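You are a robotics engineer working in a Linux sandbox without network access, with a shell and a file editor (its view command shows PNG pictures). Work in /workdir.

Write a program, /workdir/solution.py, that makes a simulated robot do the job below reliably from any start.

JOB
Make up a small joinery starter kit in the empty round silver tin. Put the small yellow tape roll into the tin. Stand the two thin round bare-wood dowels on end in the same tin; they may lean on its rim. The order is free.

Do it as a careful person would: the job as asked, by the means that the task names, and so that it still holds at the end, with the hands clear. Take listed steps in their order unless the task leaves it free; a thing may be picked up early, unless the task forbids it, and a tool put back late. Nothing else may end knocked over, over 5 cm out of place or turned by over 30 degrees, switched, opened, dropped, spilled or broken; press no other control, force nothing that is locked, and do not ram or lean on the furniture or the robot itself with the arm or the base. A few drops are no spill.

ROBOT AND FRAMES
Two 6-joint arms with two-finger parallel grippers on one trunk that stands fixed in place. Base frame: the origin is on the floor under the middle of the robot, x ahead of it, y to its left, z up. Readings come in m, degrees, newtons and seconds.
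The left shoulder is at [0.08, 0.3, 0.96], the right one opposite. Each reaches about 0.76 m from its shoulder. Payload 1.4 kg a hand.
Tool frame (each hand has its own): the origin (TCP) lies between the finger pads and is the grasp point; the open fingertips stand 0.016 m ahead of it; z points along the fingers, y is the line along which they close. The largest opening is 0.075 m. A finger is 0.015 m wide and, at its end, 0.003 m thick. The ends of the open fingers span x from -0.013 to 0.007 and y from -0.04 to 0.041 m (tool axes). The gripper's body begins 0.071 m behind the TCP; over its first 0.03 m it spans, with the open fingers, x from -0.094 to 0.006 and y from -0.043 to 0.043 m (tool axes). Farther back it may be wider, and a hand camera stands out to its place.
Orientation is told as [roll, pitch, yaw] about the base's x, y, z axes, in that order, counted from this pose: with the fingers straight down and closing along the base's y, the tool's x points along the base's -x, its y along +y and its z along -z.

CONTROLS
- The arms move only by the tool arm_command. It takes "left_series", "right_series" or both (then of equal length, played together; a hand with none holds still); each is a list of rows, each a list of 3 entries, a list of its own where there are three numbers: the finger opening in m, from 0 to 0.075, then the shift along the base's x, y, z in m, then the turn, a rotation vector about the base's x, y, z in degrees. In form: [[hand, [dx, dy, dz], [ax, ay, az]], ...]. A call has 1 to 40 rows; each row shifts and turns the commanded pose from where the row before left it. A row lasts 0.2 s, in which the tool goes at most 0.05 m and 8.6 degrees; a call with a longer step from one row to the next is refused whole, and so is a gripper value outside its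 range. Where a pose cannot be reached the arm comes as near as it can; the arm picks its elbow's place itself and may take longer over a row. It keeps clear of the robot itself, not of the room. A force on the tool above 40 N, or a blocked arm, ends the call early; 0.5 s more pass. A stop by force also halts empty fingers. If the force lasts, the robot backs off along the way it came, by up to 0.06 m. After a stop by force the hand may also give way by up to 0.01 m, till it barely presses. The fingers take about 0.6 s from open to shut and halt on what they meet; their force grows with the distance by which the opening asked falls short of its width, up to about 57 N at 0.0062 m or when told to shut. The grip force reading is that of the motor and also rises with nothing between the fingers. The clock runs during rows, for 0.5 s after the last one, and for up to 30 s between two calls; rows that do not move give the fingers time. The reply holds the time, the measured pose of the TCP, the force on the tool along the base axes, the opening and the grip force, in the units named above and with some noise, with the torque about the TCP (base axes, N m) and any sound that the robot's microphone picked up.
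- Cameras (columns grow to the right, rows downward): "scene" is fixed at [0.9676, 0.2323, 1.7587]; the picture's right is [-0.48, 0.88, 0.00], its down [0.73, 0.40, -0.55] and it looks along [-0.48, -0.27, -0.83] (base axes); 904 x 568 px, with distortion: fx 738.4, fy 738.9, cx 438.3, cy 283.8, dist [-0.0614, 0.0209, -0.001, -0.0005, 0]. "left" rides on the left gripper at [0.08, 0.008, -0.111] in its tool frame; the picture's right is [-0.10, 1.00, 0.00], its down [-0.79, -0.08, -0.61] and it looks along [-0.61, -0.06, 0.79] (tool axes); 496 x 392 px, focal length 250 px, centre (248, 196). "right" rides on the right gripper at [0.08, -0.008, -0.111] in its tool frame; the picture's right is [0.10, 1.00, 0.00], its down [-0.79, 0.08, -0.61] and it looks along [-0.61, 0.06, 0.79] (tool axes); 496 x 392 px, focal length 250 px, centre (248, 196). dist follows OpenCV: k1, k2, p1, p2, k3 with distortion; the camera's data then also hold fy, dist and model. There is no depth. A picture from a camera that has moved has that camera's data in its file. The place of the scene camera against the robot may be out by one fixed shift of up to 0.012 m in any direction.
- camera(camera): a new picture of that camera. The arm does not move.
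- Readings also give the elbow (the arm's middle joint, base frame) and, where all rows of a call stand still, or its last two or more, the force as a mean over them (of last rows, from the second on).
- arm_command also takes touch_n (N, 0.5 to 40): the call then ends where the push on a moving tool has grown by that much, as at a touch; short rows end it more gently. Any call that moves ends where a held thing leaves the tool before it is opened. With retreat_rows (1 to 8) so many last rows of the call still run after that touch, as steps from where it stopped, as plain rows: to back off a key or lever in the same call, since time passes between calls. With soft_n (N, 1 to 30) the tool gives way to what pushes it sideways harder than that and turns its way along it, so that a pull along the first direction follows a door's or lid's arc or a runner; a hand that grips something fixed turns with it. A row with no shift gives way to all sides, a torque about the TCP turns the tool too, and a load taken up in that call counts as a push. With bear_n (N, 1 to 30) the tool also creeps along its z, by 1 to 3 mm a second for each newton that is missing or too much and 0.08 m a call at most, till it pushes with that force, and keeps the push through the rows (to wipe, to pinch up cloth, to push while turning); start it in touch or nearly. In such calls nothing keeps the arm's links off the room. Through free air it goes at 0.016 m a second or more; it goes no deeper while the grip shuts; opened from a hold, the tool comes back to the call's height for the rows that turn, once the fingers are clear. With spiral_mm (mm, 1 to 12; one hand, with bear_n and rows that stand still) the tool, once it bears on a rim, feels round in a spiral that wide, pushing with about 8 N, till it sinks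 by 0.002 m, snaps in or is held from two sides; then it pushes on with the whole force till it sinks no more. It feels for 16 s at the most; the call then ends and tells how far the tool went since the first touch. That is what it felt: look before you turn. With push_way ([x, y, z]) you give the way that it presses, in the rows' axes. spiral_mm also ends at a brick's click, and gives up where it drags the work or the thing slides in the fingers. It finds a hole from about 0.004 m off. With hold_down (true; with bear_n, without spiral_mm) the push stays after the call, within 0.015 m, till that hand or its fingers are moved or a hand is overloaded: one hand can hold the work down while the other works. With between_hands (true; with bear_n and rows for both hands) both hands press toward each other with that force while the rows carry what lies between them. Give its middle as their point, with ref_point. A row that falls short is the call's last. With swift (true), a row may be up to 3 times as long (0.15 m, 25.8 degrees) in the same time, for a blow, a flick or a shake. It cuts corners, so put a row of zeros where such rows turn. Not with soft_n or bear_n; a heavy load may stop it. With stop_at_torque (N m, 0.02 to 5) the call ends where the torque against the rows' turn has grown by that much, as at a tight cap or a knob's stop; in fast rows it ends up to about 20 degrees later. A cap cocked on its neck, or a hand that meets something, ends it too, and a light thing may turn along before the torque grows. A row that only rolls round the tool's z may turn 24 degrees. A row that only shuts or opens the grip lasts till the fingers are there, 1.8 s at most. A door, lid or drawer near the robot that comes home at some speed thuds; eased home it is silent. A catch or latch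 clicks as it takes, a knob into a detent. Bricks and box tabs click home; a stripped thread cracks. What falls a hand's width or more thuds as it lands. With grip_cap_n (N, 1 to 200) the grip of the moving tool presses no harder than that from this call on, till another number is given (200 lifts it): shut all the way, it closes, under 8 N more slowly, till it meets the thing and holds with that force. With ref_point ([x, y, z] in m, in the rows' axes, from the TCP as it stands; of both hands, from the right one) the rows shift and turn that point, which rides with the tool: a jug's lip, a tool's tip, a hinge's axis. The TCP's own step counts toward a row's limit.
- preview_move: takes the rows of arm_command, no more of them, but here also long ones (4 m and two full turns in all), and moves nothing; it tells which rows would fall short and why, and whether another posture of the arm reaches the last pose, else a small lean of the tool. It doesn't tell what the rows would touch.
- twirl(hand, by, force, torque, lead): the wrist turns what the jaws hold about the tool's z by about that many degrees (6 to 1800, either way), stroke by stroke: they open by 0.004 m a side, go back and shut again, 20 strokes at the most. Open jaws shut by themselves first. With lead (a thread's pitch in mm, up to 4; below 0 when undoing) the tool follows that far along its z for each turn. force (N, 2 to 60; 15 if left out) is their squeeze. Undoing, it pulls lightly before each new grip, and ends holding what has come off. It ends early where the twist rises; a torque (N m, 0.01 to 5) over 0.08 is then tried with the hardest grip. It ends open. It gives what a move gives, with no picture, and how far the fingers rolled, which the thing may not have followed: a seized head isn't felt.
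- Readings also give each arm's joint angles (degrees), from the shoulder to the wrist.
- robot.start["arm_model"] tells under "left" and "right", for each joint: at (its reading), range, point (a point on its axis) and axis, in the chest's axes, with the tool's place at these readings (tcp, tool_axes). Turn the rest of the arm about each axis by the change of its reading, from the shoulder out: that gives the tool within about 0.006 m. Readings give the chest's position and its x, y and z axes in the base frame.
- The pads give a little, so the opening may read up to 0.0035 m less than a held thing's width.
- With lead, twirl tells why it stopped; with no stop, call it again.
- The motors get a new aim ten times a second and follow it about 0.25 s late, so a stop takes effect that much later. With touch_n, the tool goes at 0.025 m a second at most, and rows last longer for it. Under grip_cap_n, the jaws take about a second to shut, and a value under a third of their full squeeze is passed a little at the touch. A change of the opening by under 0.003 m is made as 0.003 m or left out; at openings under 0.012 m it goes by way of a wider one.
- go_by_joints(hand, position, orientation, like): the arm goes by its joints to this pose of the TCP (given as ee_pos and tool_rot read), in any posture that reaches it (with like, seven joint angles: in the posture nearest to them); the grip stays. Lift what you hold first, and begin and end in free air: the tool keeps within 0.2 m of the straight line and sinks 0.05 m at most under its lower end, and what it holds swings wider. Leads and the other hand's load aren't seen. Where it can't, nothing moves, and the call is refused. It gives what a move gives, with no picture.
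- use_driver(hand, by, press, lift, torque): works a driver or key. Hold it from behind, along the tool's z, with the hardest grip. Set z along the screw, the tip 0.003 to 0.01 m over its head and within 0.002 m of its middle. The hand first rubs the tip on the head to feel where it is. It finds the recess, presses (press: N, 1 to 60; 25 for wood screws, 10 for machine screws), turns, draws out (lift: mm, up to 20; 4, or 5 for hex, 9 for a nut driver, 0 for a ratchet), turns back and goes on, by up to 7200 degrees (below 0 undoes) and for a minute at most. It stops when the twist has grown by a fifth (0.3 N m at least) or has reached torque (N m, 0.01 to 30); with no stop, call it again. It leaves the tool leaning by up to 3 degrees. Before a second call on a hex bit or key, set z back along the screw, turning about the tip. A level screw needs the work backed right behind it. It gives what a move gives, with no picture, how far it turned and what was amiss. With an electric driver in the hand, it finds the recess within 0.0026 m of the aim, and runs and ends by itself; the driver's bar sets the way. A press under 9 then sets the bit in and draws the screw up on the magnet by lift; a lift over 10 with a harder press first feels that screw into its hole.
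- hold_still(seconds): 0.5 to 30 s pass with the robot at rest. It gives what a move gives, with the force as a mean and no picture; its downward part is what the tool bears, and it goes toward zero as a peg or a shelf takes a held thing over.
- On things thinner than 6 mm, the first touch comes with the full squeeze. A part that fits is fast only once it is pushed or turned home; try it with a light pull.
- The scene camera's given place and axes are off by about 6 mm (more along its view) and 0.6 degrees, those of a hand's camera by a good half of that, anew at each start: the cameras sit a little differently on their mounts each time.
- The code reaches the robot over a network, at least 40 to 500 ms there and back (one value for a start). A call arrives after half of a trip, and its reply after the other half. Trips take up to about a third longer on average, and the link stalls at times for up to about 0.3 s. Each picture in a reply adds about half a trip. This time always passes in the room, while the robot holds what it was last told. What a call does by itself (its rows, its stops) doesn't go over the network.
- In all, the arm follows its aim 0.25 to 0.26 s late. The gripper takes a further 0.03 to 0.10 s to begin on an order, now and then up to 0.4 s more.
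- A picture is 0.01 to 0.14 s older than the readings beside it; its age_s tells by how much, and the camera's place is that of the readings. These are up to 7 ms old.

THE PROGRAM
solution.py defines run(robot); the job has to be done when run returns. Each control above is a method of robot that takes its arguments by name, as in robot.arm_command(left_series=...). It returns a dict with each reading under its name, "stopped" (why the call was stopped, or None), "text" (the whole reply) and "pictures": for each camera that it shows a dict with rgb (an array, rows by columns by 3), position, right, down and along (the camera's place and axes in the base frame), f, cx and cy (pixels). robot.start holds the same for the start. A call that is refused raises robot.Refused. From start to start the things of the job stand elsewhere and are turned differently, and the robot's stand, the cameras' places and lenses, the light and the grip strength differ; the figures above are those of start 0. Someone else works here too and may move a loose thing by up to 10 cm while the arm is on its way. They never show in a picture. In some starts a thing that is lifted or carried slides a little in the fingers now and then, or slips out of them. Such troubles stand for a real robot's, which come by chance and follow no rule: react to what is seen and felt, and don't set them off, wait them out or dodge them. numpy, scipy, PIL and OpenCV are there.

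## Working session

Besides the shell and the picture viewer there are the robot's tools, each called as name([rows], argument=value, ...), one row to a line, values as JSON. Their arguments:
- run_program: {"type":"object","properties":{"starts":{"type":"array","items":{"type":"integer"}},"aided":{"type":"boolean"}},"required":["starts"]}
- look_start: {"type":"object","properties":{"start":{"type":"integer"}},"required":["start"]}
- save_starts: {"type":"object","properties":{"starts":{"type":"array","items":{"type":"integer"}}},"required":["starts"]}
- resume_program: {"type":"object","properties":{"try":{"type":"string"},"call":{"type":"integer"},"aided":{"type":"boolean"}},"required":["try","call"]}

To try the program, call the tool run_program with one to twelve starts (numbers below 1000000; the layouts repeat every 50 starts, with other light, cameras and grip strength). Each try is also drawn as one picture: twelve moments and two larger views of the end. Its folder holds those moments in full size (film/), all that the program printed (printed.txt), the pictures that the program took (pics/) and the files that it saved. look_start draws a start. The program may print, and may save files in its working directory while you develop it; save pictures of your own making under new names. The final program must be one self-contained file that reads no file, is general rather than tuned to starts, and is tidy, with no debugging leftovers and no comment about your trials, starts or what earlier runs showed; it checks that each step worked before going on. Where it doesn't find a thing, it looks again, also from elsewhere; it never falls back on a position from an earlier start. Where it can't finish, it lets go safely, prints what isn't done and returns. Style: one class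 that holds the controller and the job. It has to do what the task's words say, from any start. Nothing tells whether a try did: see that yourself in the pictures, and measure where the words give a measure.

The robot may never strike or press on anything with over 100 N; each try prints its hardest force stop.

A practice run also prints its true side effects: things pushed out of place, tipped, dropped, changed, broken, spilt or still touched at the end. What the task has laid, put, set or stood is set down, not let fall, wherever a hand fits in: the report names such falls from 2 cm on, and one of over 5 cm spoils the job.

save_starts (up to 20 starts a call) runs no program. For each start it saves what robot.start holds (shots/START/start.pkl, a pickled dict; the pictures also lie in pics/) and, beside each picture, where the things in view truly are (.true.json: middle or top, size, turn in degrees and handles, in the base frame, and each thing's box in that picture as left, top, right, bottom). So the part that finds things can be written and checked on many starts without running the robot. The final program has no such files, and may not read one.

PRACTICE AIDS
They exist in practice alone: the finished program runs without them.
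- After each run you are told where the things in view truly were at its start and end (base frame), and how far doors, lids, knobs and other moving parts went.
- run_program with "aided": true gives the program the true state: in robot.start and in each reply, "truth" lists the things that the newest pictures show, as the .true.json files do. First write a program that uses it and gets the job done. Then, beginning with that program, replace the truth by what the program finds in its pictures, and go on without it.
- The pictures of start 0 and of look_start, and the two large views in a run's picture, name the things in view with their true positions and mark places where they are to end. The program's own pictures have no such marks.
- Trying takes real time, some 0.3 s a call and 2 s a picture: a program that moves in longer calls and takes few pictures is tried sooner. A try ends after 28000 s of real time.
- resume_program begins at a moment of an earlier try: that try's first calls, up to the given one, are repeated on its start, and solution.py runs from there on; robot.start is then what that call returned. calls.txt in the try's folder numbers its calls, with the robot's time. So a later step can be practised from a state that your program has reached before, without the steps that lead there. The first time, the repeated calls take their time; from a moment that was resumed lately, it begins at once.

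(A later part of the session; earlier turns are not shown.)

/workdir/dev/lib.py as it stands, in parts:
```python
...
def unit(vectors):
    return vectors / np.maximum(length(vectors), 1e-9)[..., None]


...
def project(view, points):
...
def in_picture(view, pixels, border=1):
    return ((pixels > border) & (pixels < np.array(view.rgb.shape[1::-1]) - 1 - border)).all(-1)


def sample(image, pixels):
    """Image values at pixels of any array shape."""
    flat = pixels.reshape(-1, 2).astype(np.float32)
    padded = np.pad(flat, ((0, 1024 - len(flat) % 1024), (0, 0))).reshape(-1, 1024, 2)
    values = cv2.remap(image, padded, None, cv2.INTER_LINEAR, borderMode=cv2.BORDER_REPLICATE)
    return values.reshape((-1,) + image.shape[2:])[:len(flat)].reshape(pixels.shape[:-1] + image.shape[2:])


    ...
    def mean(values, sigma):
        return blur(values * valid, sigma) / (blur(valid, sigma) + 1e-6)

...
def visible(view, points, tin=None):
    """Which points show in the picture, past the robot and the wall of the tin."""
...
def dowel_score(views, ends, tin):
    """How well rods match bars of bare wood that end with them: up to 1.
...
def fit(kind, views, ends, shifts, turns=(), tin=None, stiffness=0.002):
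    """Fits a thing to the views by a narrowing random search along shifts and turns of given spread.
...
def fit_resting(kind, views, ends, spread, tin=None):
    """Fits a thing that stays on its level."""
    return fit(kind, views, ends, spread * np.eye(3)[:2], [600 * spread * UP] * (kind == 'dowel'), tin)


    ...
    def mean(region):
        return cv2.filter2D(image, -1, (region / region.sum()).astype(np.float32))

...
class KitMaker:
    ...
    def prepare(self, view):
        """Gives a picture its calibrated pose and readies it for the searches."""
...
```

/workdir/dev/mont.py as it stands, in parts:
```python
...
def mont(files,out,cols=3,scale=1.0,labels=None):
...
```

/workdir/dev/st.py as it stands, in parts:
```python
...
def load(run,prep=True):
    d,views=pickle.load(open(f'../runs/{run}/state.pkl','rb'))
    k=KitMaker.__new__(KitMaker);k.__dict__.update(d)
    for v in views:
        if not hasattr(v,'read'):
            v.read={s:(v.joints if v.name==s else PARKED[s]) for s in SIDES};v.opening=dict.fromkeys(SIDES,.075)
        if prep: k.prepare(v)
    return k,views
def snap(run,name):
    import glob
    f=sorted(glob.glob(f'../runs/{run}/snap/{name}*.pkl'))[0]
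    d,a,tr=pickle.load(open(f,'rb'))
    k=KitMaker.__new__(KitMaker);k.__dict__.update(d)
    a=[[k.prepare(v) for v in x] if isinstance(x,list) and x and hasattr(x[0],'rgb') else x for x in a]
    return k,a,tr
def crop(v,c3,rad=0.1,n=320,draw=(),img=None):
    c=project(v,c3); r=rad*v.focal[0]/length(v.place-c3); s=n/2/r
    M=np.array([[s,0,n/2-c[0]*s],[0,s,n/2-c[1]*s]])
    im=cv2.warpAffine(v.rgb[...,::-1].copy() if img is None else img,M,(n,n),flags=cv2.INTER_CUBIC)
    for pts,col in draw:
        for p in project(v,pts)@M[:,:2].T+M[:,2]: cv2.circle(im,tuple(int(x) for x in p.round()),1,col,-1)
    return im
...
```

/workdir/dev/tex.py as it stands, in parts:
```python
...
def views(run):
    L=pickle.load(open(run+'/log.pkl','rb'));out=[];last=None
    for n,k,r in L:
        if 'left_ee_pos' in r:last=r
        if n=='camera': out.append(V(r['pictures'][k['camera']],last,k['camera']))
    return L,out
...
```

```bash
cd /workdir/dev; sed -n 1,300p parts/60_class.py
```

```text
# ---------------------------------------------------------------- the controller and the job

WIDE = 0.075
PARKED = {'left': np.array([65.0, -20.0, 20.0, 60.0, 0.0, 0.0]),
          'right': np.array([-65.0, -20.0, 20.0, 60.0, 0.0, 0.0])}
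FRICTION_LAG = np.array([0.2, 0.65, 0.5, 0.4, 0.25, 0.25])
DETOUR = 8.0
OTHER = {'left': 'right', 'right': 'left'}


class KitMaker:
    """Moves the arms, keeps track of the things on the bench and makes up the kit."""

    def __init__(self, robot):
        self.robot, self.reading = robot, robot.start
        self.rng = np.random.default_rng(1)
        self.given = {}
        for side in SIDES:
            arm = self.given[side] = build_arm(robot.start['arm_model'][side], robot.start['chest position'])
            camera, (place, axes) = make_view(side, robot.start['pictures'][side]), self.read_pose(side)
            arm.mount = (axes.T @ (camera.place - place), axes.T @ camera.axes)
        self.arms, self.scene, self.bench, self.edge = self.given, None, BENCH_HEIGHT, MAP_X[0]
        self.clutter = self.litter = ALL_CLUTTER
        self.aim = {side: self.read_pose(side) for side in SIDES}
        self.trend = {side: np.zeros(6) for side in SIDES}
        self.opening = dict.fromkeys(SIDES, WIDE)
        self.held = dict.fromkeys(SIDES)
        self.tin, self.tin_home, self.tape_inside, self.standing = None, None, None, []
        self.loose = {'tape': [], 'dowel': []}
        self.misses = []

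    # ------------------------------------------------------------ moving

    def read_pose(self, side):
        turned = Rotation.from_euler('xyz', self.reading[side + '_tool_rot'], degrees=True)
        return np.array(self.reading[side + '_ee_pos']), turned.as_matrix() @ TOOL_DOWN

    def read_joints(self, side):
        return inverse(self.given[side], *self.read_pose(side))[0]

    def joints(self, side):
        read = self.read_joints(side)
        return read + joint_error(self.arms[side], read)

    def pose(self, side):
        return forward(self.arms[side], self.joints(side))[:2]

    def command(self, side, rows, **options):
        """Plays rows of shift and turn and keeps track of the commanded pose; False if the arm was stopped."""
        for first in range(0, len(rows), 40):
            part = np.round(rows[first:first + 40], 6)
            series = [[self.opening[side], row[:3].tolist(), row[3:].tolist()] for row in part]
            try:
                self.reading = self.robot.arm_command(**{side + '_series': series}, **options)
            except self.robot.Refused:
                return False
            if self.reading['stopped'] or any('out of reach' in key for key in self.reading):
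                self.aim[side], self.trend[side] = self.read_pose(side), np.zeros(6)
                return False
            for row in part:
                self.aim[side] = self.aim[side][0] + row[:3], turn(row[3:]) @ self.aim[side][1]
        return True

    def follow(self, side, path, pace=1.0, **options):
        """Goes along true joint angles that begin where the arm is.

        Friction holds each joint back, so its command leads in the direction that it goes.
        """
        def steps(joints):
            place, axes, _ = forward(self.given[side], joints)
            return np.hstack([np.diff(place, axis=0), turn_between(axes[:-1], axes[1:])])

        def spaced(joints, pace):
            fine = steps(joints)
            effort = np.maximum(length(fine[:, :3]) / 0.035, length(fine[:, 3:]) / 6) / pace
            effort = np.append(0, np.cumsum(effort + 1e-6))
            marks = np.linspace(0, 1, int(1.5 * effort[-1]) + 3)
            return np.stack([np.interp(marks * marks * (3 - 2 * marks), effort / effort[-1], q) for q in joints.T], -1)

        path = spaced(path - joint_error(self.arms[side], path - joint_error(self.arms[side], path)), pace)
        aims, trend, mark = [inverse(self.given[side], *self.aim[side])[0]], self.trend[side], path[0]
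        excess = np.clip(aims[0] - path[0] - trend * FRICTION_LAG, -1.0, 1.0)
        for joints in path[1:]:
            moved = abs(joints - mark) > 0.1
            excess = np.where(moved & (np.sign(joints - mark) != trend), 0.0, excess)
            trend, mark = np.where(moved, np.sign(joints - mark), trend), np.where(moved, joints, mark)
            aims.append(joints + trend * FRICTION_LAG + excess * np.exp(-abs(joints - path[0]) / 4))
        self.trend[side] = trend
        rows = [row / count for row in steps(np.array(aims))
                for count in [int(max(length(row[:3]) / 0.048, length(row[3:]) / 8.3)) + 1] for _ in range(count)]
        return self.command(side, np.array(rows), **options)

    def slide(self, side, place, axes=None, pace=0.4, **options):
        """Goes straight to a pose, as far as the joints allow."""
        here, facing = self.pose(side)
        share = np.linspace(0, 1, 13)[:, None]
        spin = np.zeros(3) if axes is None else turn_between(facing, axes)
        path, room = inverse(self.arms[side], here + share * (place - here), turn(share * spin) @ facing)
        path = path[np.cumprod(room >= min(room[0], 0.0)) > 0]
        return len(path) > 1 and self.follow(side, path, pace, **options)

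    def settle(self, side, place, axes):
        """Goes to a pose nearby, more exactly sideways than in height; False if something holds the hand off."""
        for tries in range(3):
            here, facing = self.pose(side)
            exact = length((place - here) * [1, 1, 0.3]) < 0.002 + 0.0005 * tries
            if exact and length(turn_between(facing, axes)) < 1.5 or tries and here[2] - place[2] > 0.011:
                break
            if not self.slide(side, place, axes):
                break
        return length((place - self.pose(side)[0]) * [1, 1, 0.7]) < 0.007

    def grip(self, side, opening):
        """Sets the fingers and gives the opening that they come to."""
        self.opening[side] = float(np.clip(opening, 0.0, WIDE))
        self.command(side, np.zeros((3, 6)))
        return self.reading[side + '_opening']

    def world(self, side=None, without=()):
        """What an arm has to keep clear of, but for the things given; with its side, the other arm too."""
        def others(things):
            return [ends for ends in things if ends is not None and not any(ends is one for one in without)]

        drums = ([(ends[1], TIN_RADIUS) for ends in others([self.tin])]
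                 + [(ends[1], TAPE_RADIUS) for ends in others(self.loose['tape'])])
        rods = [(*ends, DOWEL_RADIUS) for ends in others(self.loose['dowel'] + self.standing)]
        if side:
            other = OTHER[side]
            rods += arm_rods(self.arms[other], self.joints(other))
            if self.held[other]:
                rods.append((*carry(self.held[other].ends, *self.pose(other)), 0.04))
        return Record(bench=self.bench, edge=self.edge, clutter=self.clutter, drums=drums, rods=rods)

    def riding(self, side):
        hand, held = hand_balls(self.reading[side + '_opening']), self.held[side]
        return np.vstack([hand, thing_balls(held.kind, held.ends)]) if held else hand

    def travel(self, side, joints):
        """Goes to a posture by a clear way; False if there is none or the arm was stopped."""
        path = plan_path(self.world(side), self.arms[side], self.joints(side), joints, self.riding(side), self.rng)
        return path is not None and self.follow(side, path, 0.7 if self.held[side] else 1.0)

    def park(self, side):
        if abs(self.joints(side) - PARKED[side]).max() > 5:
            self.travel(side, PARKED[side])

    # ------------------------------------------------------------ calibrating

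    def picture(self, camera):
        view = make_view(camera, self.robot.camera(camera=camera)['pictures'][camera])
        view.read = {side: self.read_joints(side) for side in SIDES}
        if camera in SIDES:
            offset, tilt = self.given[camera].mount
            axes = view.axes @ tilt.T
            view.read[camera] = inverse(self.given[camera], view.place - axes @ offset, axes)[0]
        view.opening = {side: self.reading[side + '_opening'] for side in SIDES}
        return view

    def prepare(self, view):
        """Gives a picture its calibrated pose and readies it for the searches."""
        parts = []
        view.place, view.axes = self.scene
        for side, arm in self.arms.items():
            joints = view.read[side] + joint_error(arm, view.read[side])
            parts += robot_parts(arm, joints, view.opening[side])
            if view.name == side:
                place, axes, _ = forward(arm, joints)
                view.place, view.axes = place + axes @ arm.mount[0], axes @ arm.mount[1]
        view.free = free_part(view, parts)
        add_colours(view)
        return view

    def tour(self, side, scene, grain, count):
        """Pictures of the bench from widely different postures, each tied to the scene camera."""
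        arm, across = self.arms[side], 1 if side == 'left' else -1
        targets = self.rng.uniform([0.5, -0.15, self.bench], [0.72, 0.35, self.bench], (12000, 3)) * [1, across, 1]
        postures, _ = viewpoints(arm, targets, self.rng, (0.26, 0.42), 0.62)
        postures = postures[clearance(self.world(side), arm, postures, self.riding(side)) > 0.01]
        chosen, views = [self.rng.integers(len(postures))], []
        while len(chosen) < count:
            apart = length((postures[:, None] - postures[chosen]) / postures.std(0)).min(-1)
            chosen.append(np.argsort(apart)[-1 - len(apart) // 20])
        while chosen:
            posture = postures[chosen.pop(np.argmin(abs(postures[chosen] - self.joints(side)).max(-1)))]
            if self.travel(side, posture):
                view = self.picture(side)
                view.tie = tie_to_scene(view, scene, grain, BENCH_HEIGHT)
                views.append(view)
        self.park(side)
        return views

    def calibrate(self):
        """Finds how arms and cameras truly lie to each other; gives the pictures taken for it."""
        for side in SIDES:
            place, axes = self.pose(side)
            self.slide(side, place + 0.06 * UP)
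            self.slide(side, np.array([0.3, place[1], self.bench + 0.17]), pace=0.8)
            self.park(side)
        scene, views = self.picture('scene'), []
        grain = grain_map(scene, BENCH_HEIGHT)[0]
        for side in SIDES:
            for count in (13, 6, 6):
                views += self.tour(side, scene, grain, count)
                if sum(view.name == side and view.tie is not None for view in views) >= 11:
                    break
        tied = [view for view in views if view.tie is not None]
        if min(sum(view.name == side for view in tied) for side in SIDES) < 4:
            raise RuntimeError('the cameras could not be calibrated')
        fit = solve_calibration(self.given, scene, tied)
        limit = max(0.0015, 2.5 * np.median([view.error for view in tied]))
        if any(view.error > limit for view in tied):
            fit = solve_calibration(self.given, scene, [view for view in tied if view.error <= limit])
        self.arms, self.scene, self.bench = fit.arms, fit.scene, fit.bench
        return [self.prepare(view) for view in [scene] + views]

    # ------------------------------------------------------------ looking

    def look(self, *cameras):
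        return [self.prepare(self.picture(camera)) for camera in cameras]

    def watch(self, side, target, count=1, avoid=(), rod=None):
        """Pictures of a spot from different viewpoints of a hand's camera, high over all things and not along a rod."""
        arm, world, views = self.arms[side], self.world(side), []
        world.clutter = ALL_CLUTTER
        world.rods += avoid
        postures, lenses = viewpoints(arm, np.tile(target, (6000, 1)), self.rng, (0.2, 0.55), 0.25)
        sight = unit(lenses - target)
        cost = (length(lenses - target) / 0.08 + np.degrees(np.arccos(sight[:, 2])) / 12
                + abs(postures - self.joints(side)).max(-1) / 100)
        if rod is not None:
            cost += 5 * (sight @ unit(rod[1] - rod[0])) ** 8
        line = target + sight[:, None] * np.linspace(0.03, 0.3, 10)[:, None]
        for start, end, radius in arm_rods(self.arms[OTHER[side]], self.joints(OTHER[side])):
            cost += 3 * shortfall(gap_to_rod(line, start, end).min(-1), radius)
        cost[clearance(world, arm, postures, self.riding(side)) < 0.025] = np.inf
        for _ in range(count + 2):
            if len(views) == count or not np.isfinite(cost).any():
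                break
            best = cost.argmin()
            cost += 4 * shortfall(length(sight - sight[best]), 0.8)
            if self.travel(side, postures[best]):
                views += self.look(side)
        return views

    def find_tin(self, views):
        """Updates the tin's place, and that of what is in it; False if it is not in the pictures."""
        near = None if self.tin is None else fit_resting('tin', views, self.tin, 0.004)
        found = [near] if near and near.found else search('tin', views, self.bench)
        if not found:
            return False
        if self.tin is not None:
            shift = found[0].ends[0] - self.tin[0]
            if length(shift) > 0.004:
                self.standing = [ends + shift for ends in self.standing]
                self.tape_inside = None if self.tape_inside is None else self.tape_inside + shift
        self.tin = found[0].ends
        return True

    def tin_moved(self, views):
        before = self.tin[0]
        return self.find_tin(views) and length(self.tin[0] - before) > 0.012

    def look_into_tin(self):
        """Updates where the roll lies in the tin and gives the dowels that stand there."""
        side = min(SIDES, key=lambda side: length(self.tin[0] - self.arms[side].base))
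        views = self.watch(side, self.tin.mean(0), 3)
        self.park(side)
        views += self.look('scene')
        tape = search_inside(views, self.tin[0])
        if tape.found:
            self.tape_inside = tape.ends
        return search_standing(views, self.tin[0])

    def survey(self):
        """Finds all things anew, and looks again from elsewhere while one is missing."""
        views = []
        for attempt in range(3):
            for side in SIDES:
                self.park(side)
            views += self.look('scene')
            for side, across in zip(SIDES, (1, -1)):
                for y in (0.3, 0.15, 0.0):
                    offset = attempt * self.rng.uniform(-0.06, 0.06, 2)
                    views += self.watch(side, np.array([self.edge + 0.12 + offset[0], across * y + offset[1], self.bench]))
                self.park(side)
            if not self.find_tin(views):
                continue
            tapes, lying = ([one for one in search(kind, views, self.bench, self.tin[0])
                             if length((one.ends.mean(0) - self.tin[0])[:2]) > TIN_RADIUS] for kind in ('tape', 'dowel'))
            standing = [] if tapes and len(lying) >= 2 else self.look_into_tin()
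            dowels = sorted([(one.score + 0.1, False, one.ends) for one in lying]
                            + [(one.score, True, one.ends) for one in standing],
                            key=lambda entry: -entry[0])[:2]
            self.standing = [ends for _, inside, ends in dowels if inside]
            self.loose = {'tape': [one.ends for one in tapes[:1] if self.tape_inside is None],
                          'dowel': [ends for _, inside, ends in dowels if not inside]}
            if len(dowels) == 2 and (tapes or self.tape_inside is not None):
                return
        if self.tin is None:
            raise RuntimeError('the tin was not found')
```

```bash
cd /workdir/dev; sed -n 301,600p parts/60_class.py; cat dev_run.py st.py t24.py
```

```text
    # ------------------------------------------------------------ planning

    def setter(self, side, kind, ends=None):
        """A function that gives the best pose for setting a thing into the tin from its ends in the hand."""
        arm = self.arms[side]
        if kind == 'tape':
            world = self.world(without=[ends, self.tin])
            return lambda held, near=None: tape_setting(world, arm, self.tin, held, near)
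        world, footings = self.world(without=[ends]), dowel_footings(self.tin, self.tape_inside, self.standing)
        return lambda held, near=None: dowel_setting(world, arm, footings, held, near)

    def grasps(self, side, kind, ends, original):
        """Ways to take a thing, the best first; those like one that has just failed come later."""
        world, arm = self.world(without=[original]), self.arms[side]
        grasps = dowel_grasps(world, arm, ends) if kind == 'dowel' else wall_grasps(kind, world, arm, ends)
        for grasp in grasps:
            grasp.cost += 2.5 * sum(length(grasp.place - miss.place) < 0.03 and grasp.axes[:, 2] @ miss.axes[:, 2] > 0.93
                                    for miss in self.misses)
        return sorted(grasps, key=lambda grasp: grasp.cost)

    def spots(self, side, kind, held, original=None):
        return bench_spots(self.world(without=[original]), self.arms[side], kind, held, self.litter, self.rng)

    def plan(self, kind, ends):
        """The best way to take a thing: straight to the tin, or to a handier place on the bench first."""
        setters, known = {side: self.setter(side, kind, ends) for side in SIDES}, {}

        def direct(lying):
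            best = Record(cost=np.inf)
            for side in SIDES:
                for grasp in self.grasps(side, kind, lying, ends):
                    if grasp.cost >= best.cost:
                        break
                    if (side, grasp.key) not in known:
                        setting = setters[side](grasp.held)
                        known[side, grasp.key] = setting.cost if setting else np.inf
                    if grasp.cost + known[side, grasp.key] < best.cost:
                        best = Record(cost=grasp.cost + known[side, grasp.key], side=side, grasp=grasp, aside=None)
            return best

        best = direct(ends)
        for side in SIDES:
            for grasp in self.grasps(side, kind, ends, ends)[:1]:
                if grasp.cost + DETOUR >= best.cost:
                    continue
                for spot in self.spots(side, kind, grasp.held, ends)[:30]:
                    cost = grasp.cost + DETOUR + spot.cost + direct(carry(grasp.held, spot.place, spot.axes)).cost
                    if cost < best.cost:
                        best = Record(cost=cost, side=side, grasp=grasp, aside=spot)
        best.kind, best.ends = kind, ends
        return best

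    # ------------------------------------------------------------ handling

    def hover(self, side, pose):
        self.park(OTHER[side])
        return self.travel(side, inverse(self.arms[side], *raised(pose, HOVER))[0])

    def lower(self, side, pose, rises, press=0.0):
        """Comes down to a pose in stages; False if something holds the hand up."""
        if not all(self.settle(side, *raised(pose, rise)) for rise in rises):
            return False
        for _ in range(3):
            self.slide(side, pose.place - press * UP, pose.axes, pace=0.2)
            short = self.pose(side)[0][2] - pose.place[2]
            if not 0.004 - press / 2 < short < 0.013:
                break
        return short < 0.007

    def lift(self, side, pose, rises=(0.03, HOVER)):
        for rise in rises:
            if self.pose(side)[0][2] < raised(pose, rise)[0][2]:
                self.slide(side, *raised(pose, rise))

    def holds(self, side):
        """Whether the fingers still have something between them."""
        if self.reading[side + '_opening'] < 0.004:
            self.held[side] = None
        return self.held[side] is not None

    def release(self, side, opening):
        self.grip(side, opening)
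        self.held[side] = None

    def approach(self, side, kind, grasp):
        """Brings the open hand over a grasp and gives its view; None if it is not there or the tin was moved."""
        self.grip(side, OPENING[kind])
        if not self.hover(side, grasp):
            return None
        views = self.look('scene', side)
        return None if self.tin_moved(views) else views[-1:]

    def take(self, side, kind, ends, grasp):
        """Grips a thing, checking its place twice on the way down, and lifts it."""
        views, seen = self.approach(side, kind, grasp), ends
        for high in (True, False):
            now = views and fit_resting(kind, views, seen, 0.003, self.tin[0])
            if not now or not now.found or length(now.ends - seen).max() > 0.012:
                break
            grasp, seen = moved_with(grasp, seen, now.ends), now.ends
            if high:
                views = self.settle(side, *raised(grasp, 0.03)) and self.look(side)
            elif self.lower(side, grasp, [0.03], press=0.003 if kind == 'dowel' else 0.0):
                if abs(self.grip(side, 0.0) - WIDTH[kind]) < 0.4 * WIDTH[kind]:
                    self.held[side] = Record(kind=kind, ends=grasp.held)
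                    self.loose[kind] = [other for other in self.loose[kind] if other is not ends]
                else:
                    self.grip(side, OPENING[kind])
        if views is not None:
            self.lift(side, grasp)
        return self.holds(side)

    def lay_down(self, side, wanted=None):
        """Sets what the hand holds on the bench: at the wanted spot, at another or, failing that, straight below."""
        if not self.holds(side):
            return
        kind = self.held[side].kind
        for spot in [wanted] * bool(wanted) + self.spots(side, kind, self.held[side].ends)[:4]:
            if self.holds(side) and self.hover(side, spot):
                if self.lower(side, spot, [0.03], press=0.001):
                    self.release(side, OPENING[kind])
                self.lift(side, spot)
        if self.holds(side):
            place, _ = self.pose(side)
            self.slide(side, np.array([*place[:2], self.bench]), touch_n=10)
            self.release(side, OPENING[kind])
            self.slide(side, place)

    def shift_tin(self, goal):
        """Takes the tin by its rim and moves it to a goal, unturned and just clear of the bench."""
        options, tin, hand, rise = [], self.tin, hand_balls(OPENING['tin']), 0.014 * UP
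        for side in SIDES:
            world, arm, grasps = self.world(without=[tin]), self.arms[side], self.grasps(side, 'tin', tin, tin)
            if grasps:
                place, axes, cost = (np.array([getattr(one, key) for one in grasps]) for key in ('place', 'axes', 'cost'))
                way, room = inverse(arm, place + rise + np.linspace(0 * UP, goal - tin[0], 5)[:, None], axes)
                clear = (room.min(0) > 2) & (clearance(world, arm, way, hand, floor=-1.0).min(0) > 0.006)
                ends = ranked(world, arm, place + goal - tin[0], axes, np.where(clear, cost, np.inf), hand, 100)
                options += [(end, side, grasps[end.index]) for end in ends]
        if not options:
            return
        end, side, grasp = min(options, key=lambda option: option[0].cost)
        if not self.approach(side, 'tin', grasp):
            return
        grasp = moved_with(grasp, tin, self.tin)
        if not self.lower(side, grasp, [0.035]) or self.grip(side, 0.0) > 0.014:
            end = grasp
        else:
            self.slide(side, grasp.place + rise, grasp.axes, pace=0.2)
            self.slide(side, end.place + rise, end.axes, pace=0.25)
            self.lower(side, end, [], press=0.002)
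        self.grip(side, 0.025)
        self.lift(side, end, (0.035, HOVER))

    def find_in_hand(self, side, views):
        """Updates how a thing lies in the fingers; False if the pictures do not show it."""
        held, (place, axes) = self.held[side], self.pose(side)
        shifts, turns = axes.T * [[0.004], [0.002], [0.004]], axes.T * [[1.0], [4.0], [1.0]]
        fits = [fit(held.kind, views, carry(held.ends, place, axes), k * shifts, k * turns, self.tin[0], 0.04) for k in (1, 4)]
        if held.kind == 'dowel':
            fits.append(search_gripped(views, place, axes, self.tin[0]))
        best = max(fits, key=lambda one: one.score + 0.15 * (one is fits[0] and one.found))
        if best.found:
            held.ends = (best.ends - place) @ axes
        return best.found

    def deliver(self, side):
        """Brings a held thing over the tin, looks at both and sets it in, unless it finds no way to."""
        held, near = self.held[side], None
        for _ in range(5):
            setting = self.holds(side) and self.setter(side, held.kind)(held.ends, near)
            if not setting:
                return
            if not self.hover(side, setting):
                continue
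            place, near = self.pose(side)
            ends = carry(held.ends, place, near)
            lowered = arm_rods(self.arms[side], inverse(self.arms[side], setting.place, setting.axes)[0])
            target, dowel = (ends.mean(0) + self.tin[1]) / 2, held.kind == 'dowel'
            views = self.watch(OTHER[side], target, 2, lowered, ends if dowel else None)
            views += self.look('scene') if dowel else self.look('scene', side)
            if not (self.holds(side) and self.find_tin(views) and self.find_in_hand(side, views)):
                continue
            setting = self.setter(side, held.kind)(held.ends, near)
            if setting:
                above = raised(setting, HOVER)
                if length(above[0] - place) < 0.04 and length(turn_between(near, above[1])) < 20:
                    self.set_in(side, setting)

    def is_down(self, side):
        """Whether the tin is still there and, by the pictures, the foot of a held dowel is on its floor."""
        held, views = self.held[side], self.look('scene', OTHER[side])
        if self.tin_moved(views):
            return False
        if held.kind == 'tape':
            return True
        if not self.find_in_hand(side, views):
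            views += self.watch(OTHER[side], self.tin[1], 2, rod=carry(held.ends, *self.pose(side)))
            if not self.find_in_hand(side, views):
                return False
        foot = carry(held.ends, *self.pose(side))[0] - self.tin[0]
        return foot[2] < TIN_FLOOR + 0.012 and length(foot[:2]) < TIN_INSIDE

    def set_in(self, side, setting):
        """Lowers a thing into the tin and lets go only if it is down there."""
        widening = 0.008 if self.held[side].kind == 'tape' else 0.016
        if self.lower(side, setting, [HOVER, 0.075, 0.06, 0.045, 0.03, 0.012]) and self.holds(side) and self.is_down(side):
            self.release(side, self.reading[side + '_opening'] + widening)
        self.lift(side, setting, (0.03, 0.06, HOVER))

    # ------------------------------------------------------------ the job

    def get_ready(self):
        views = self.calibrate()
        self.edge = find_edge(views, self.bench)
        self.survey()
        known = [(*ends, radius) for things, radius in
                 [([self.tin], TIN_RADIUS), (self.loose['tape'], TAPE_RADIUS), (self.loose['dowel'], DOWEL_RADIUS)]
                 for ends in things]
        self.clutter, self.litter = find_clutter(views, self.bench, self.edge, known)

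    def tin_goal(self):
        """Where the tin should go now: nearer for the roll if it is hard to reach into, and back after that."""
        if not self.loose['tape']:
            if self.tin_home is not None and length(self.tin[0] - self.tin_home) < 0.015:
                self.tin_home = None
            return self.tin_home
        arm = min(self.arms.values(), key=lambda arm: length(self.loose['tape'][0][0] - arm.base))
        if length((self.tin[0] - arm.base)[:2]) < EASY_REACH:
            return None
        goal = handier_place(self.world(without=[self.tin]), arm, self.tin[0], self.litter, self.rng)
        if length(goal - self.tin[0]) < 0.025:
            return None
        self.tin_home = self.tin[0] if self.tin_home is None else self.tin_home
        return goal

    def move_next(self):
        """Brings the roll or else a dowel to the tin, or a step nearer to it."""
        kind = 'tape' if self.loose['tape'] else 'dowel'
        plan = min([self.plan(kind, ends) for ends in self.loose[kind]], key=lambda plan: plan.cost)
        if not np.isfinite(plan.cost):
            return
        self.misses.append(plan.grasp)
        if self.take(plan.side, kind, plan.ends, plan.grasp):
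            if not plan.aside:
                self.deliver(plan.side)
            if plan.aside or not self.holds(plan.side):
                self.misses = []
            self.lay_down(plan.side, plan.aside)

    def work(self):
        """Goes step by step, with a new look at all things after each."""
        tin_moves = 0
        for _ in range(20):
            goal = self.tin_goal() if tin_moves < (3 if self.loose['tape'] else 6) else None
            if goal is not None:
                tin_moves += 1
                self.shift_tin(goal)
            elif self.loose['tape'] or self.loose['dowel']:
                self.move_next()
            else:
                return
            self.survey()

    def make_kit(self):
        try:
            self.get_ready()
            self.work()
        except Exception as error:
            print('Stopped:', error)
        for side in SIDES:
            self.lay_down(side)
            self.park(side)
        if self.tin_home is not None:
            print('Not done: the tin is not back in its place.')
        if self.tape_inside is None:
            print('Not done: the tape roll is not in the tin.')
        if len(self.standing) < 2:
            print(f'Not done: {len(self.standing)} of the 2 dowels stand in the tin.')


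def run(robot):
    KitMaker(robot).make_kit()


import pickle, time, os, traceback
np.set_printoptions(precision=3, suppress=True, linewidth=200)
def mm(a): return np.round(np.asarray(a) * 1e3, 1).tolist()
def brief(a):
    if isinstance(a, np.ndarray): return str(np.round(a, 3).tolist()).replace(' ', '') if a.size <= 9 else 'arr'
    if isinstance(a, Record): return 'R(' + ','.join(k + '=' + brief(v) for k, v in vars(a).items() if k in ('cost', 'side', 'key', 'fall', 'room', 'swerve', 'score', 'aside', 'grasp', 'name', 'held')) + ')'
    if isinstance(a, (list, tuple)): return '[' + ','.join(brief(x) for x in a) + ']'
    if isinstance(a, (float, np.floating)): return '%.4g' % a
    return str(a)
class Tap:
    def __init__(s, robot, log):
        s.Refused = robot.Refused; s.robot, s.start, s.log, s.n, s.pics, s.truth = robot, robot.start, log, 0, 0, {}
    def __getattr__(s, name):
        def call(**k):
            try: r = getattr(s.robot, name)(**k); s.n += 1
            except s.Refused as e:
                s.log('! refused', e); raise
            if name == 'camera':
                s.truth = r.get('truth'); s.log('  #%d pic %s' % (s.n, k['camera']), ' '.join('%s%s t%s' % (t['name'].split()[-1], t['centre'], t.get('tilt')) for t in (s.truth or []) if t['name'].split()[-1] in ('tape', 'tin', 'dowel')).replace(', ', ','))
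            else:
                side = 'left' if 'left_series' in k else 'right' if 'right_series' in k else k.get('hand', 'left')
                odd = {x: r[x] for x in r if not x.startswith(('left_', 'right_', 'chest')) and x not in ('text', 'time', 'truth', 'pictures', 'stopped') and 'allow a turn' not in x}
                s.log('  #%d t%.0f %s %d' % (s.n, r['time'], side[0], len(k.get(side + '_series', []))), r[side + '_ee_pos'], 'F', r[side + '_force'], 'op', r[side + '_opening'], r[side + '_grasp_force'], r['stopped'] or '', odd or '')
                if r['stopped'] or odd: s.log('! #%d' % s.n, r['stopped'] or '', odd or '')
            return r
        return call
def run(robot):
    f = open('trace.txt', 'w')
    def log(*a): print(*a, file=f, flush=True)
    tap = Tap(robot, log)
    k = KitMaker(tap)
    snaps = []
    def wrap(name, args=True):
        orig = getattr(KitMaker, name)
        def fn(*a, **kw):
            if name not in QUIET: log('>', name, '#%d' % tap.n, ' '.join(brief(x) for x in a if not (isinstance(x, list) and x and hasattr(x[0], 'rgb'))))
            if name in SNAP: snap(name, a)
            t = time.process_time(); r = orig(k, *a, **kw)
            if name == 'settle':
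                p, R = k.pose(a[0]); log('  settled', mm(p - a[1]), turn_between(a[2], R).round(1))
            elif name == 'look':
                for v in r: allviews.append((tap.n, slim(v)))
            elif name == 'survey':
                log('< survey #%d' % tap.n, 'tin', brief(k.tin[0]) if k.tin is not None else None, 'tape', [brief(e[0]) for e in k.loose['tape']], 'in', None if k.tape_inside is None else mm(k.tape_inside[0] - k.tin[0]), 'lying', [brief(e.mean(0)) for e in k.loose['dowel']], 'standing', [(mm(e[0] - k.tin[0]), round(np.degrees(np.arccos(unit(e[1] - e[0])[2])))) for e in k.standing], 'cpu %.0f' % (time.process_time() - t))
            elif name == 'calibrate': pass
            else: log('<', name, '#%d' % tap.n, brief(r), 'cpu %.1f' % (time.process_time() - t))
            return r
        setattr(k, name, fn)
    def snap(name, a):
        d = {x: v for x, v in vars(k).items() if not callable(v) and x != 'robot'}
        d['reading'] = {x: v for x, v in d['reading'].items() if x != 'pictures'}
        a = [[slim(v) for v in x] if isinstance(x, list) and x and hasattr(x[0], 'rgb') else x for x in a]
        os.makedirs('snap', exist_ok=True); pickle.dump((d, a, tap.truth), open('snap/%03d_%s.pkl' % (tap.n, name), 'wb'))
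    def slim(v): return Record(**{x: y for x, y in vars(v).items() if x not in ('light', 'red', 'yellow', 'warmth', 'wood', 'free', 'orange')})
    allviews = []
    QUIET = ('settle', 'look'); SNAP = ('plan', 'find_in_hand', 'look_into_tin', 'set_in', 'survey', 'tin_goal')
    for name in ('settle', 'look', 'survey', 'plan', 'take', 'lay_down', 'deliver', 'find_in_hand', 'find_tin', 'lower', 'set_in', 'look_into_tin', 'hover', 'shift_tin', 'tin_goal', 'is_down'):
        if hasattr(KitMaker, name): wrap(name)
    def logged(name):
        orig = getattr(k, name)
        def fn():
            try: orig()
            except Exception:
                log(traceback.format_exc()); print(traceback.format_exc()[-500:]); raise
        setattr(k, name, fn)
    logged('get_ready'); logged('work')
    g = globals()
    for name in ('search', 'search_standing', 'search_inside', 'search_gripped', 'fit_resting', 'fit'):
        def mk(name, orig):
            def fn(*a, **kw):
                depth[0] += 1; r = orig(*a, **kw); depth[0] -= 1
                if depth[0] == 0: log('   ', name, a[0] if isinstance(a[0], str) else '', [(brief(x.ends.mean(0)), round(float(x.score), 2)) for x in (r if isinstance(r, list) else [r])])
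                return r
            return fn
        g.setdefault('_o_' + name, g[name]); g[name] = mk(name, g['_o_' + name])
    depth = [0]
    try:
        if RESUME:
            d, a, _ = pickle.load(open(RESUME, 'rb')); d.pop('reading'); k.__dict__.update(d); k.work()
        elif hasattr(k, 'make_kit'): k.make_kit()
        else:
            k.get_ready(); k.work()
    except Exception:
        log(traceback.format_exc()); print(traceback.format_exc()[-400:])
    pickle.dump(allviews, open('views.pkl', 'wb'))
    print('cpu %.0f' % time.process_time(), 'in', k.tape_inside is not None, 'standing', len(k.standing))
RESUME = None
from lib import *
import pickle,time
from mont import mont
np.set_printoptions(precision=3,suppress=True,linewidth=170)
def load(run,prep=True):
    d,views=pickle.load(open(f'../runs/{run}/state.pkl','rb'))
    k=KitMaker.__new__(KitMaker);k.__dict__.update(d)
    for v in views:
        if not hasattr(v,'read'):
            v.read={s:(v.joints if v.name==s else PARKED[s]) for s in SIDES};v.opening=dict.fromkeys(SIDES,.075)
        if prep: k.prepare(v)
    return k,views
def snap(run,name):
    import glob
    f=sorted(glob.glob(f'../runs/{run}/snap/{name}*.pkl'))[0]
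    d,a,tr=pickle.load(open(f,'rb'))
    k=KitMaker.__new__(KitMaker);k.__dict__.update(d)
    a=[[k.prepare(v) for v in x] if isinstance(x,list) and x and hasattr(x[0],'rgb') else x for x in a]
    return k,a,tr
def crop(v,c3,rad=0.1,n=320,draw=(),img=None):
    c=project(v,c3); r=rad*v.focal[0]/length(v.place-c3); s=n/2/r
    M=np.array([[s,0,n/2-c[0]*s],[0,s,n/2-c[1]*s]])
    im=cv2.warpAffine(v.rgb[...,::-1].copy() if img is None else img,M,(n,n),flags=cv2.INTER_CUBIC)
    for pts,col in draw:
        for p in project(v,pts)@M[:,:2].T+M[:,2]: cv2.circle(im,tuple(int(x) for x in p.round()),1,col,-1)
    return im
def seeing(views,c3): return [v for v in views if visible(v,c3[None])[0]]
from st import *
import lib,glob,os,sys
sets=[]
for run in sorted(glob.glob('../runs/01[012]_start*')):
    run=os.path.basename(run)
    if not os.path.exists(f'../runs/{run}/views.pkl'): continue
    fs=sorted(glob.glob(f'../runs/{run}/snap/*_plan.pkl'),key=lambda f:int(os.path.basename(f).split('_')[0]))
    n=int(os.path.basename(fs[0]).split('_')[0])
    d,a,tr=pickle.load(open(fs[0],'rb'));k=KitMaker.__new__(KitMaker);k.__dict__.update(d)
    V=[v for m,v in pickle.load(open(f'../runs/{run}/views.pkl','rb')) if m<=n][-7:]
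    if len(k.loose['dowel'])==2: sets.append((run,k,V))
print(len(sets))
orig=lib.add_features
for (a,b) in eval(sys.argv[1]):
    def feat(view,parts):
        orig(view,parts)
        logs=np.log(blur(view.rgb.astype(np.float32),0.6)+10)
        red,yellow=logs[...,0]-logs[...,1],logs[...,1]-logs[...,2]
        view.wood=(a*red+b*yellow)*(1-np.clip((yellow-0.75*np.abs(red)-0.45)/0.3,0,1))
    lib.add_features=feat;lib.FOUND['dowel']=-1
    T,F=[],[]
    for run,k,V in sets:
        views=[k.prepare(Record(**vars(v))) for v in V]
        r=search('dowel',views,k.bench,k.tin[0])
        ok=[o for o in r if min(length(o.ends.mean(0)-e.mean(0)) for e in k.loose['dowel'])<.01]
        T.append(min([o.score for o in ok]) if len(ok)==2 else 0);F.append(max([o.score for o in r if not any(o is x for x in ok)]+[0]))
    print((a,b),'true',np.round(T,2),'\n       false',np.round(F,2),flush=True)
```

```bash
cd /workdir/dev; grep -n "search dowel\|< survey" ../runs/014_start55/trace.txt | cut -c1-260; cat mont.py
```

```text
87:    search dowel [('[0.638,0.231,0.893]', 0.93)]
125:    search dowel [('[0.638,0.232,0.893]', 0.89), ('[0.508,0.072,0.893]', 0.49)]
126:< survey #110 tin [0.619,0.004,0.888] tape ['[0.65,-0.205,0.888]'] in None lying ['[0.638,0.232,0.893]', '[0.508,0.072,0.893]'] standing [] cpu 18
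181:    search dowel [('[0.637,0.232,0.893]', 0.9), ('[0.507,0.074,0.893]', 0.49)]
182:< survey #144 tin [0.573,-0.088,0.888] tape ['[0.65,-0.204,0.888]'] in None lying ['[0.637,0.232,0.893]', '[0.507,0.074,0.893]'] standing [] cpu 6
286:    search dowel [('[0.637,0.232,0.893]', 0.97), ('[0.508,0.072,0.893]', 0.59)]
300:< survey #206 tin [0.574,-0.087,0.888] tape [] in [0.3, -7.4, 4.0] lying ['[0.637,0.232,0.893]', '[0.508,0.072,0.893]'] standing [] cpu 8
356:    search dowel [('[0.636,0.232,0.893]', 0.86)]
391:    search dowel [('[0.637,0.231,0.893]', 0.89)]
431:    search dowel [('[0.638,0.232,0.893]', 0.89)]
446:< survey #308 tin [0.623,0.006,0.888] tape [] in [4.8, -1.5, 4.0] lying ['[0.638,0.232,0.893]'] standing [] cpu 26
552:    search dowel [('[0.509,0.068,0.893]', 0.61)]
569:< survey #369 tin [0.624,0.005,0.888] tape [] in [6.0, -4.3, 4.0] lying ['[0.509,0.068,0.893]'] standing [([14.2, -18.6, 8.1], 41)] cpu 7
688:    search dowel []
703:< survey #436 tin [0.621,0.006,0.888] tape [] in [6.3, -2.9, 4.0] lying [] standing [([17.8, -23.0, 6.5], 42), ([-33.9, 7.8, 6.9], 32)] cpu 9
import sys,cv2,numpy as np
def mont(files,out,cols=3,scale=1.0,labels=None):
    ims=[]
    for i,f in enumerate(files):
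        im=cv2.imread(f) if isinstance(f,str) else f
        im=cv2.resize(im,None,fx=scale,fy=scale,interpolation=cv2.INTER_AREA if scale<1 else cv2.INTER_CUBIC)
        lab=labels[i] if labels else (f[-32:] if isinstance(f,str) else str(i))
        cv2.putText(im,lab,(3,14),0,0.45,(0,0,0),3);cv2.putText(im,lab,(3,14),0,0.45,(0,255,255),1)
        ims.append(im)
    h=max(i.shape[0] for i in ims);w=max(i.shape[1] for i in ims)
    rows=(len(ims)+cols-1)//cols
    M=np.zeros((rows*h,cols*w,3),np.uint8)
    for i,im in enumerate(ims):
        M[i//cols*h:i//cols*h+im.shape[0],i%cols*w:i%cols*w+im.shape[1]]=im
    cv2.imwrite(out,M)
if __name__=='__main__':
    mont(sys.argv[4:],sys.argv[1],int(sys.argv[2]),float(sys.argv[3]))
```

```bash
cd /workdir/dev; cat > t31.py <<'E'
from st import *
import glob
run='014_start55'
k,a,tr=snap(run,'110')
A=pickle.load(open(f'../runs/{run}/views.pkl','rb'))
V=[k.prepare(v) for m,v in A if m<=110][:14]
e=[x for x in k.loose['dowel'] if abs(x.mean(0)[1]-.072)<.02][0]
print(e, k.edge)
ims=[];labs=[]
for v in V:
    c=e.mean(0)
    if not in_picture(v,project(v,c),-40): continue
    s=dowel_score([v],e[None],k.tin[0])[0]
    ims.append(crop(v,c,.1,300,[(e,(0,0,255))]));labs.append('%s %.2f vis %.2f'%(v.name,s,visible(v,np.linspace(*e,18),k.tin[0]).mean()))
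mont(ims,'m.png',5,1,labs)
E
OMP_NUM_THREADS=1 python3 t31.py
```

```text
[[0.525 0.004 0.893]
 [0.492 0.14  0.893]] 0.4649999999999961
```

View /workdir/dev/m.png

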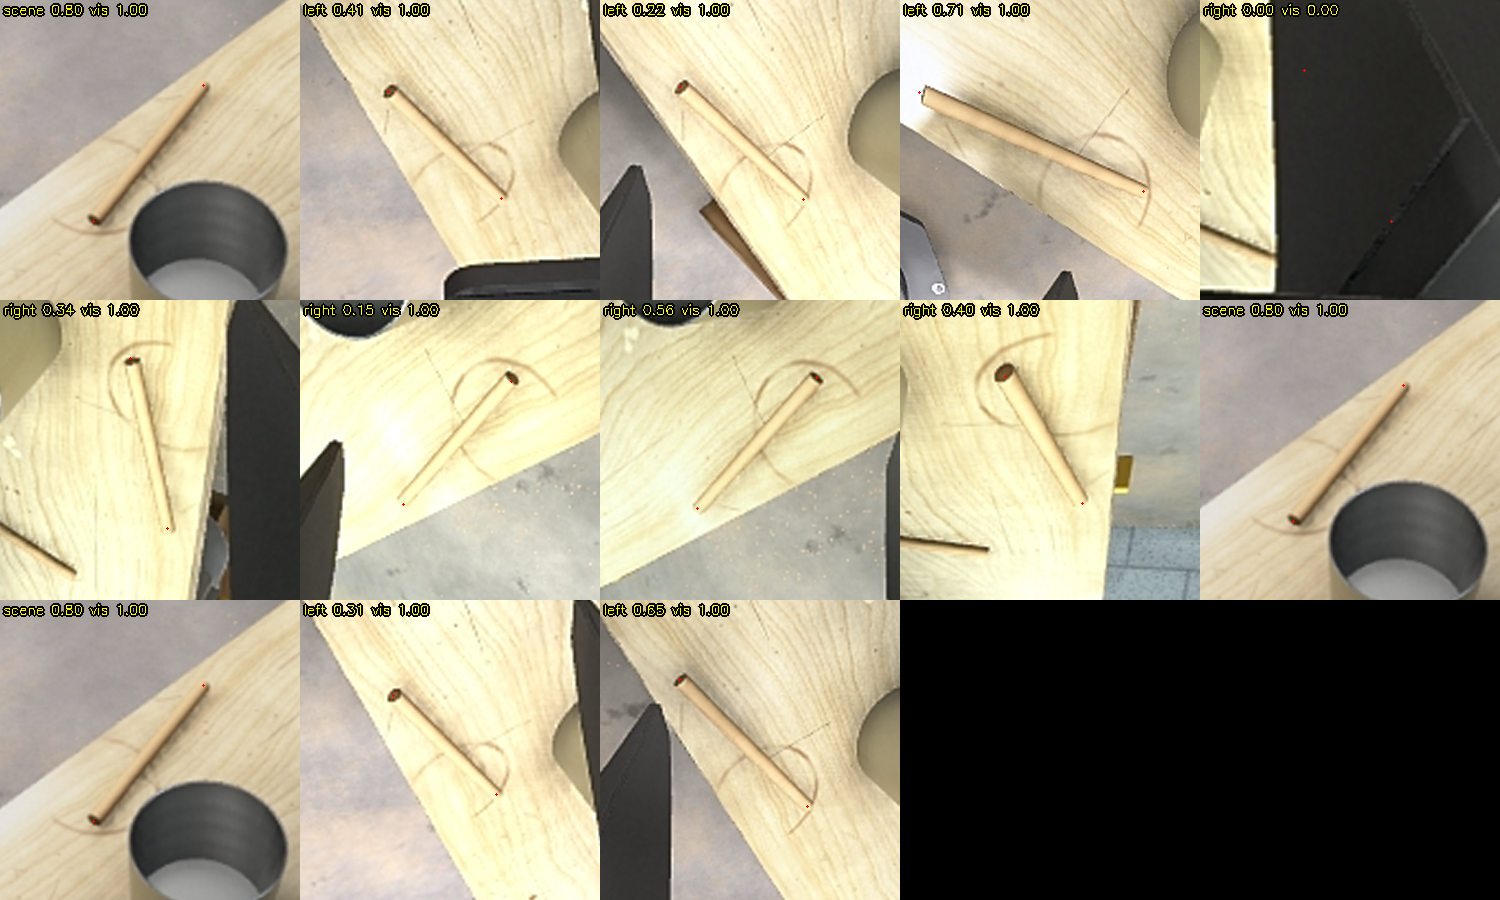

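```bash
cd /workdir/dev; cat >> t31.py <<'E'
print([ (t['name'],t['centre']) for t in tr if 'dowel' in t['name']])
for v in V:
    c=e.mean(0)
    if not in_picture(v,project(v,c),-40): continue
    f=fit_resting('dowel',[v],e,.002,k.tin[0])
    line=np.linspace(*f.ends,18)[1:-1]; ac=unit(np.cross(f.ends[1]-f.ends[0],c-v.place))*.005
    prof=lambda im:np.array([sample(im,project(v,line+q*ac)).mean() for q in (-2,-1.45,-.6,0,.6,1.45,2)]).round(2)
    print(v.name,round(float(f.score),2),((f.ends-e).mean(0)*1e3).round(1),'wood',prof(v.wood),'red',prof(v.red),'light',prof(v.light),sample(v.rgb,project(v,line)).mean(0).round(),sample(v.rgb,project(v,line+2*ac)).mean(0).round())
f=fit('dowel',V[:7],e,.002*np.eye(3),2*np.eye(3),k.tin[0]);print(f.score,f.ends)
E
OMP_NUM_THREADS=1 python3 t31.py
```

```text
[[0.525 0.004 0.893]
 [0.492 0.14  0.893]] 0.4649999999999961
[('beech dowel', [0.645, 0.232, 0.885]), ('beech dowel', [0.515, 0.072, 0.885])]
scene 0.84 [2.2 0.6 0. ] wood [0.45 0.48 0.75 0.79 0.61 0.47 0.39] red [-0.1  -0.1  -0.12 -0.12 -0.11 -0.11 -0.1 ] light [5.18 5.03 4.69 4.93 5.25 5.31 5.33] [166. 135.  96.] [221. 203. 167.]
left 0.63 [3.6 1.1 0. ] wood [0.39 0.42 0.52 0.7  0.51 0.4  0.38] red [-0.12 -0.12 -0.12 -0.14 -0.14 -0.15 -0.14] light [5.38 5.33 5.18 5.09 5.39 5.43 5.41] [184. 154. 110.] [241. 224. 181.]
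left 0.59 [5.9 0.5 0. ] wood [0.28 0.34 0.42 0.52 0.58 0.31 0.42] red [-0.14 -0.13 -0.12 -0.12 -0.15 -0.2  -0.17] light [5.48 5.46 5.39 5.28 5.28 5.48 5.42] [218. 194. 151.] [246. 227. 176.]
left 0.83 [ 0.6 -5.8  0. ] wood [0.38 0.39 0.7  0.59 0.59 0.42 0.41] red [-0.1  -0.1  -0.12 -0.12 -0.12 -0.11 -0.12] light [5.23 5.16 5.15 5.35 5.3  5.25 5.29] [242. 211. 161.] [214. 197. 159.]
right 0.0 [0. 0. 0.] wood [0.07 0.07 0.07 0.08 0.08 0.08 0.09] red [-0.07 -0.07 -0.06 -0.06 -0.06 -0.07 -0.06] light [3.9  3.89 3.88 3.88 3.87 3.86 3.85] [40. 39. 36.] [38. 38. 35.]
right 0.41 [-0.9  3.7  0. ] wood [0.29 0.33 0.38 0.32 0.54 0.48 0.42] red [-0.2  -0.2  -0.23 -0.23 -0.21 -0.19 -0.2 ] light [5.48 5.46 5.43 5.48 5.3  5.3  5.38] [255. 251. 192.] [236. 221. 168.]
right 0.43 [-6.  -2.2  0. ] wood [0.4  0.25 0.41 0.34 0.3  0.22 0.17] red [-0.23 -0.23 -0.22 -0.2  -0.19 -0.18 -0.16] light [5.42 5.5  5.4  5.45 5.47 5.5  5.52] [250. 240. 188.] [254. 254. 215.]
right 0.65 [-0.8  0.7  0. ] wood [0.31 0.38 0.5  0.41 0.51 0.41 0.37] red [-0.18 -0.18 -0.2  -0.2  -0.2  -0.18 -0.19] light [5.4  5.37 5.34 5.43 5.31 5.32 5.35] [251. 237. 181.] [226. 214. 165.]
right 0.57 [ 1.3 -1.4  0. ] wood [0.31 0.34 0.43 0.35 0.62 0.5  0.44] red [-0.19 -0.2  -0.22 -0.23 -0.19 -0.19 -0.2 ] light [5.46 5.45 5.41 5.47 5.3  5.21 5.33] [255. 247. 189.] [227. 211. 160.]
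scene 0.84 [2.2 0.3 0. ] wood [0.45 0.48 0.75 0.79 0.61 0.47 0.39] red [-0.1  -0.11 -0.12 -0.12 -0.11 -0.11 -0.1 ] light [5.18 5.03 4.69 4.93 5.26 5.31 5.32] [167. 136.  97.] [221. 203. 167.]
scene 0.83 [2.3 0.4 0. ] wood [0.45 0.48 0.74 0.79 0.61 0.47 0.39] red [-0.1  -0.11 -0.12 -0.12 -0.11 -0.11 -0.1 ] light [5.19 5.04 4.7  4.92 5.25 5.31 5.32] [164. 134.  95.] [221. 203. 167.]
left 0.66 [3.6 1.2 0. ] wood [0.35 0.4  0.5  0.67 0.42 0.29 0.31] red [-0.14 -0.13 -0.12 -0.15 -0.18 -0.2  -0.17] light [5.45 5.41 5.26 5.13 5.42 5.48 5.47] [190. 160. 114.] [252. 241. 194.]
left 0.69 [ 0.4 -2.2  0. ] wood [0.37 0.42 0.67 0.56 0.53 0.4  0.38] red [-0.1  -0.1  -0.13 -0.12 -0.13 -0.12 -0.12] light [5.24 5.18 5.15 5.35 5.32 5.33 5.35] [242. 212. 164.] [226. 208. 170.]
0.446573971365406 [[0.526 0.003 0.891]
 [0.491 0.139 0.894]]
```

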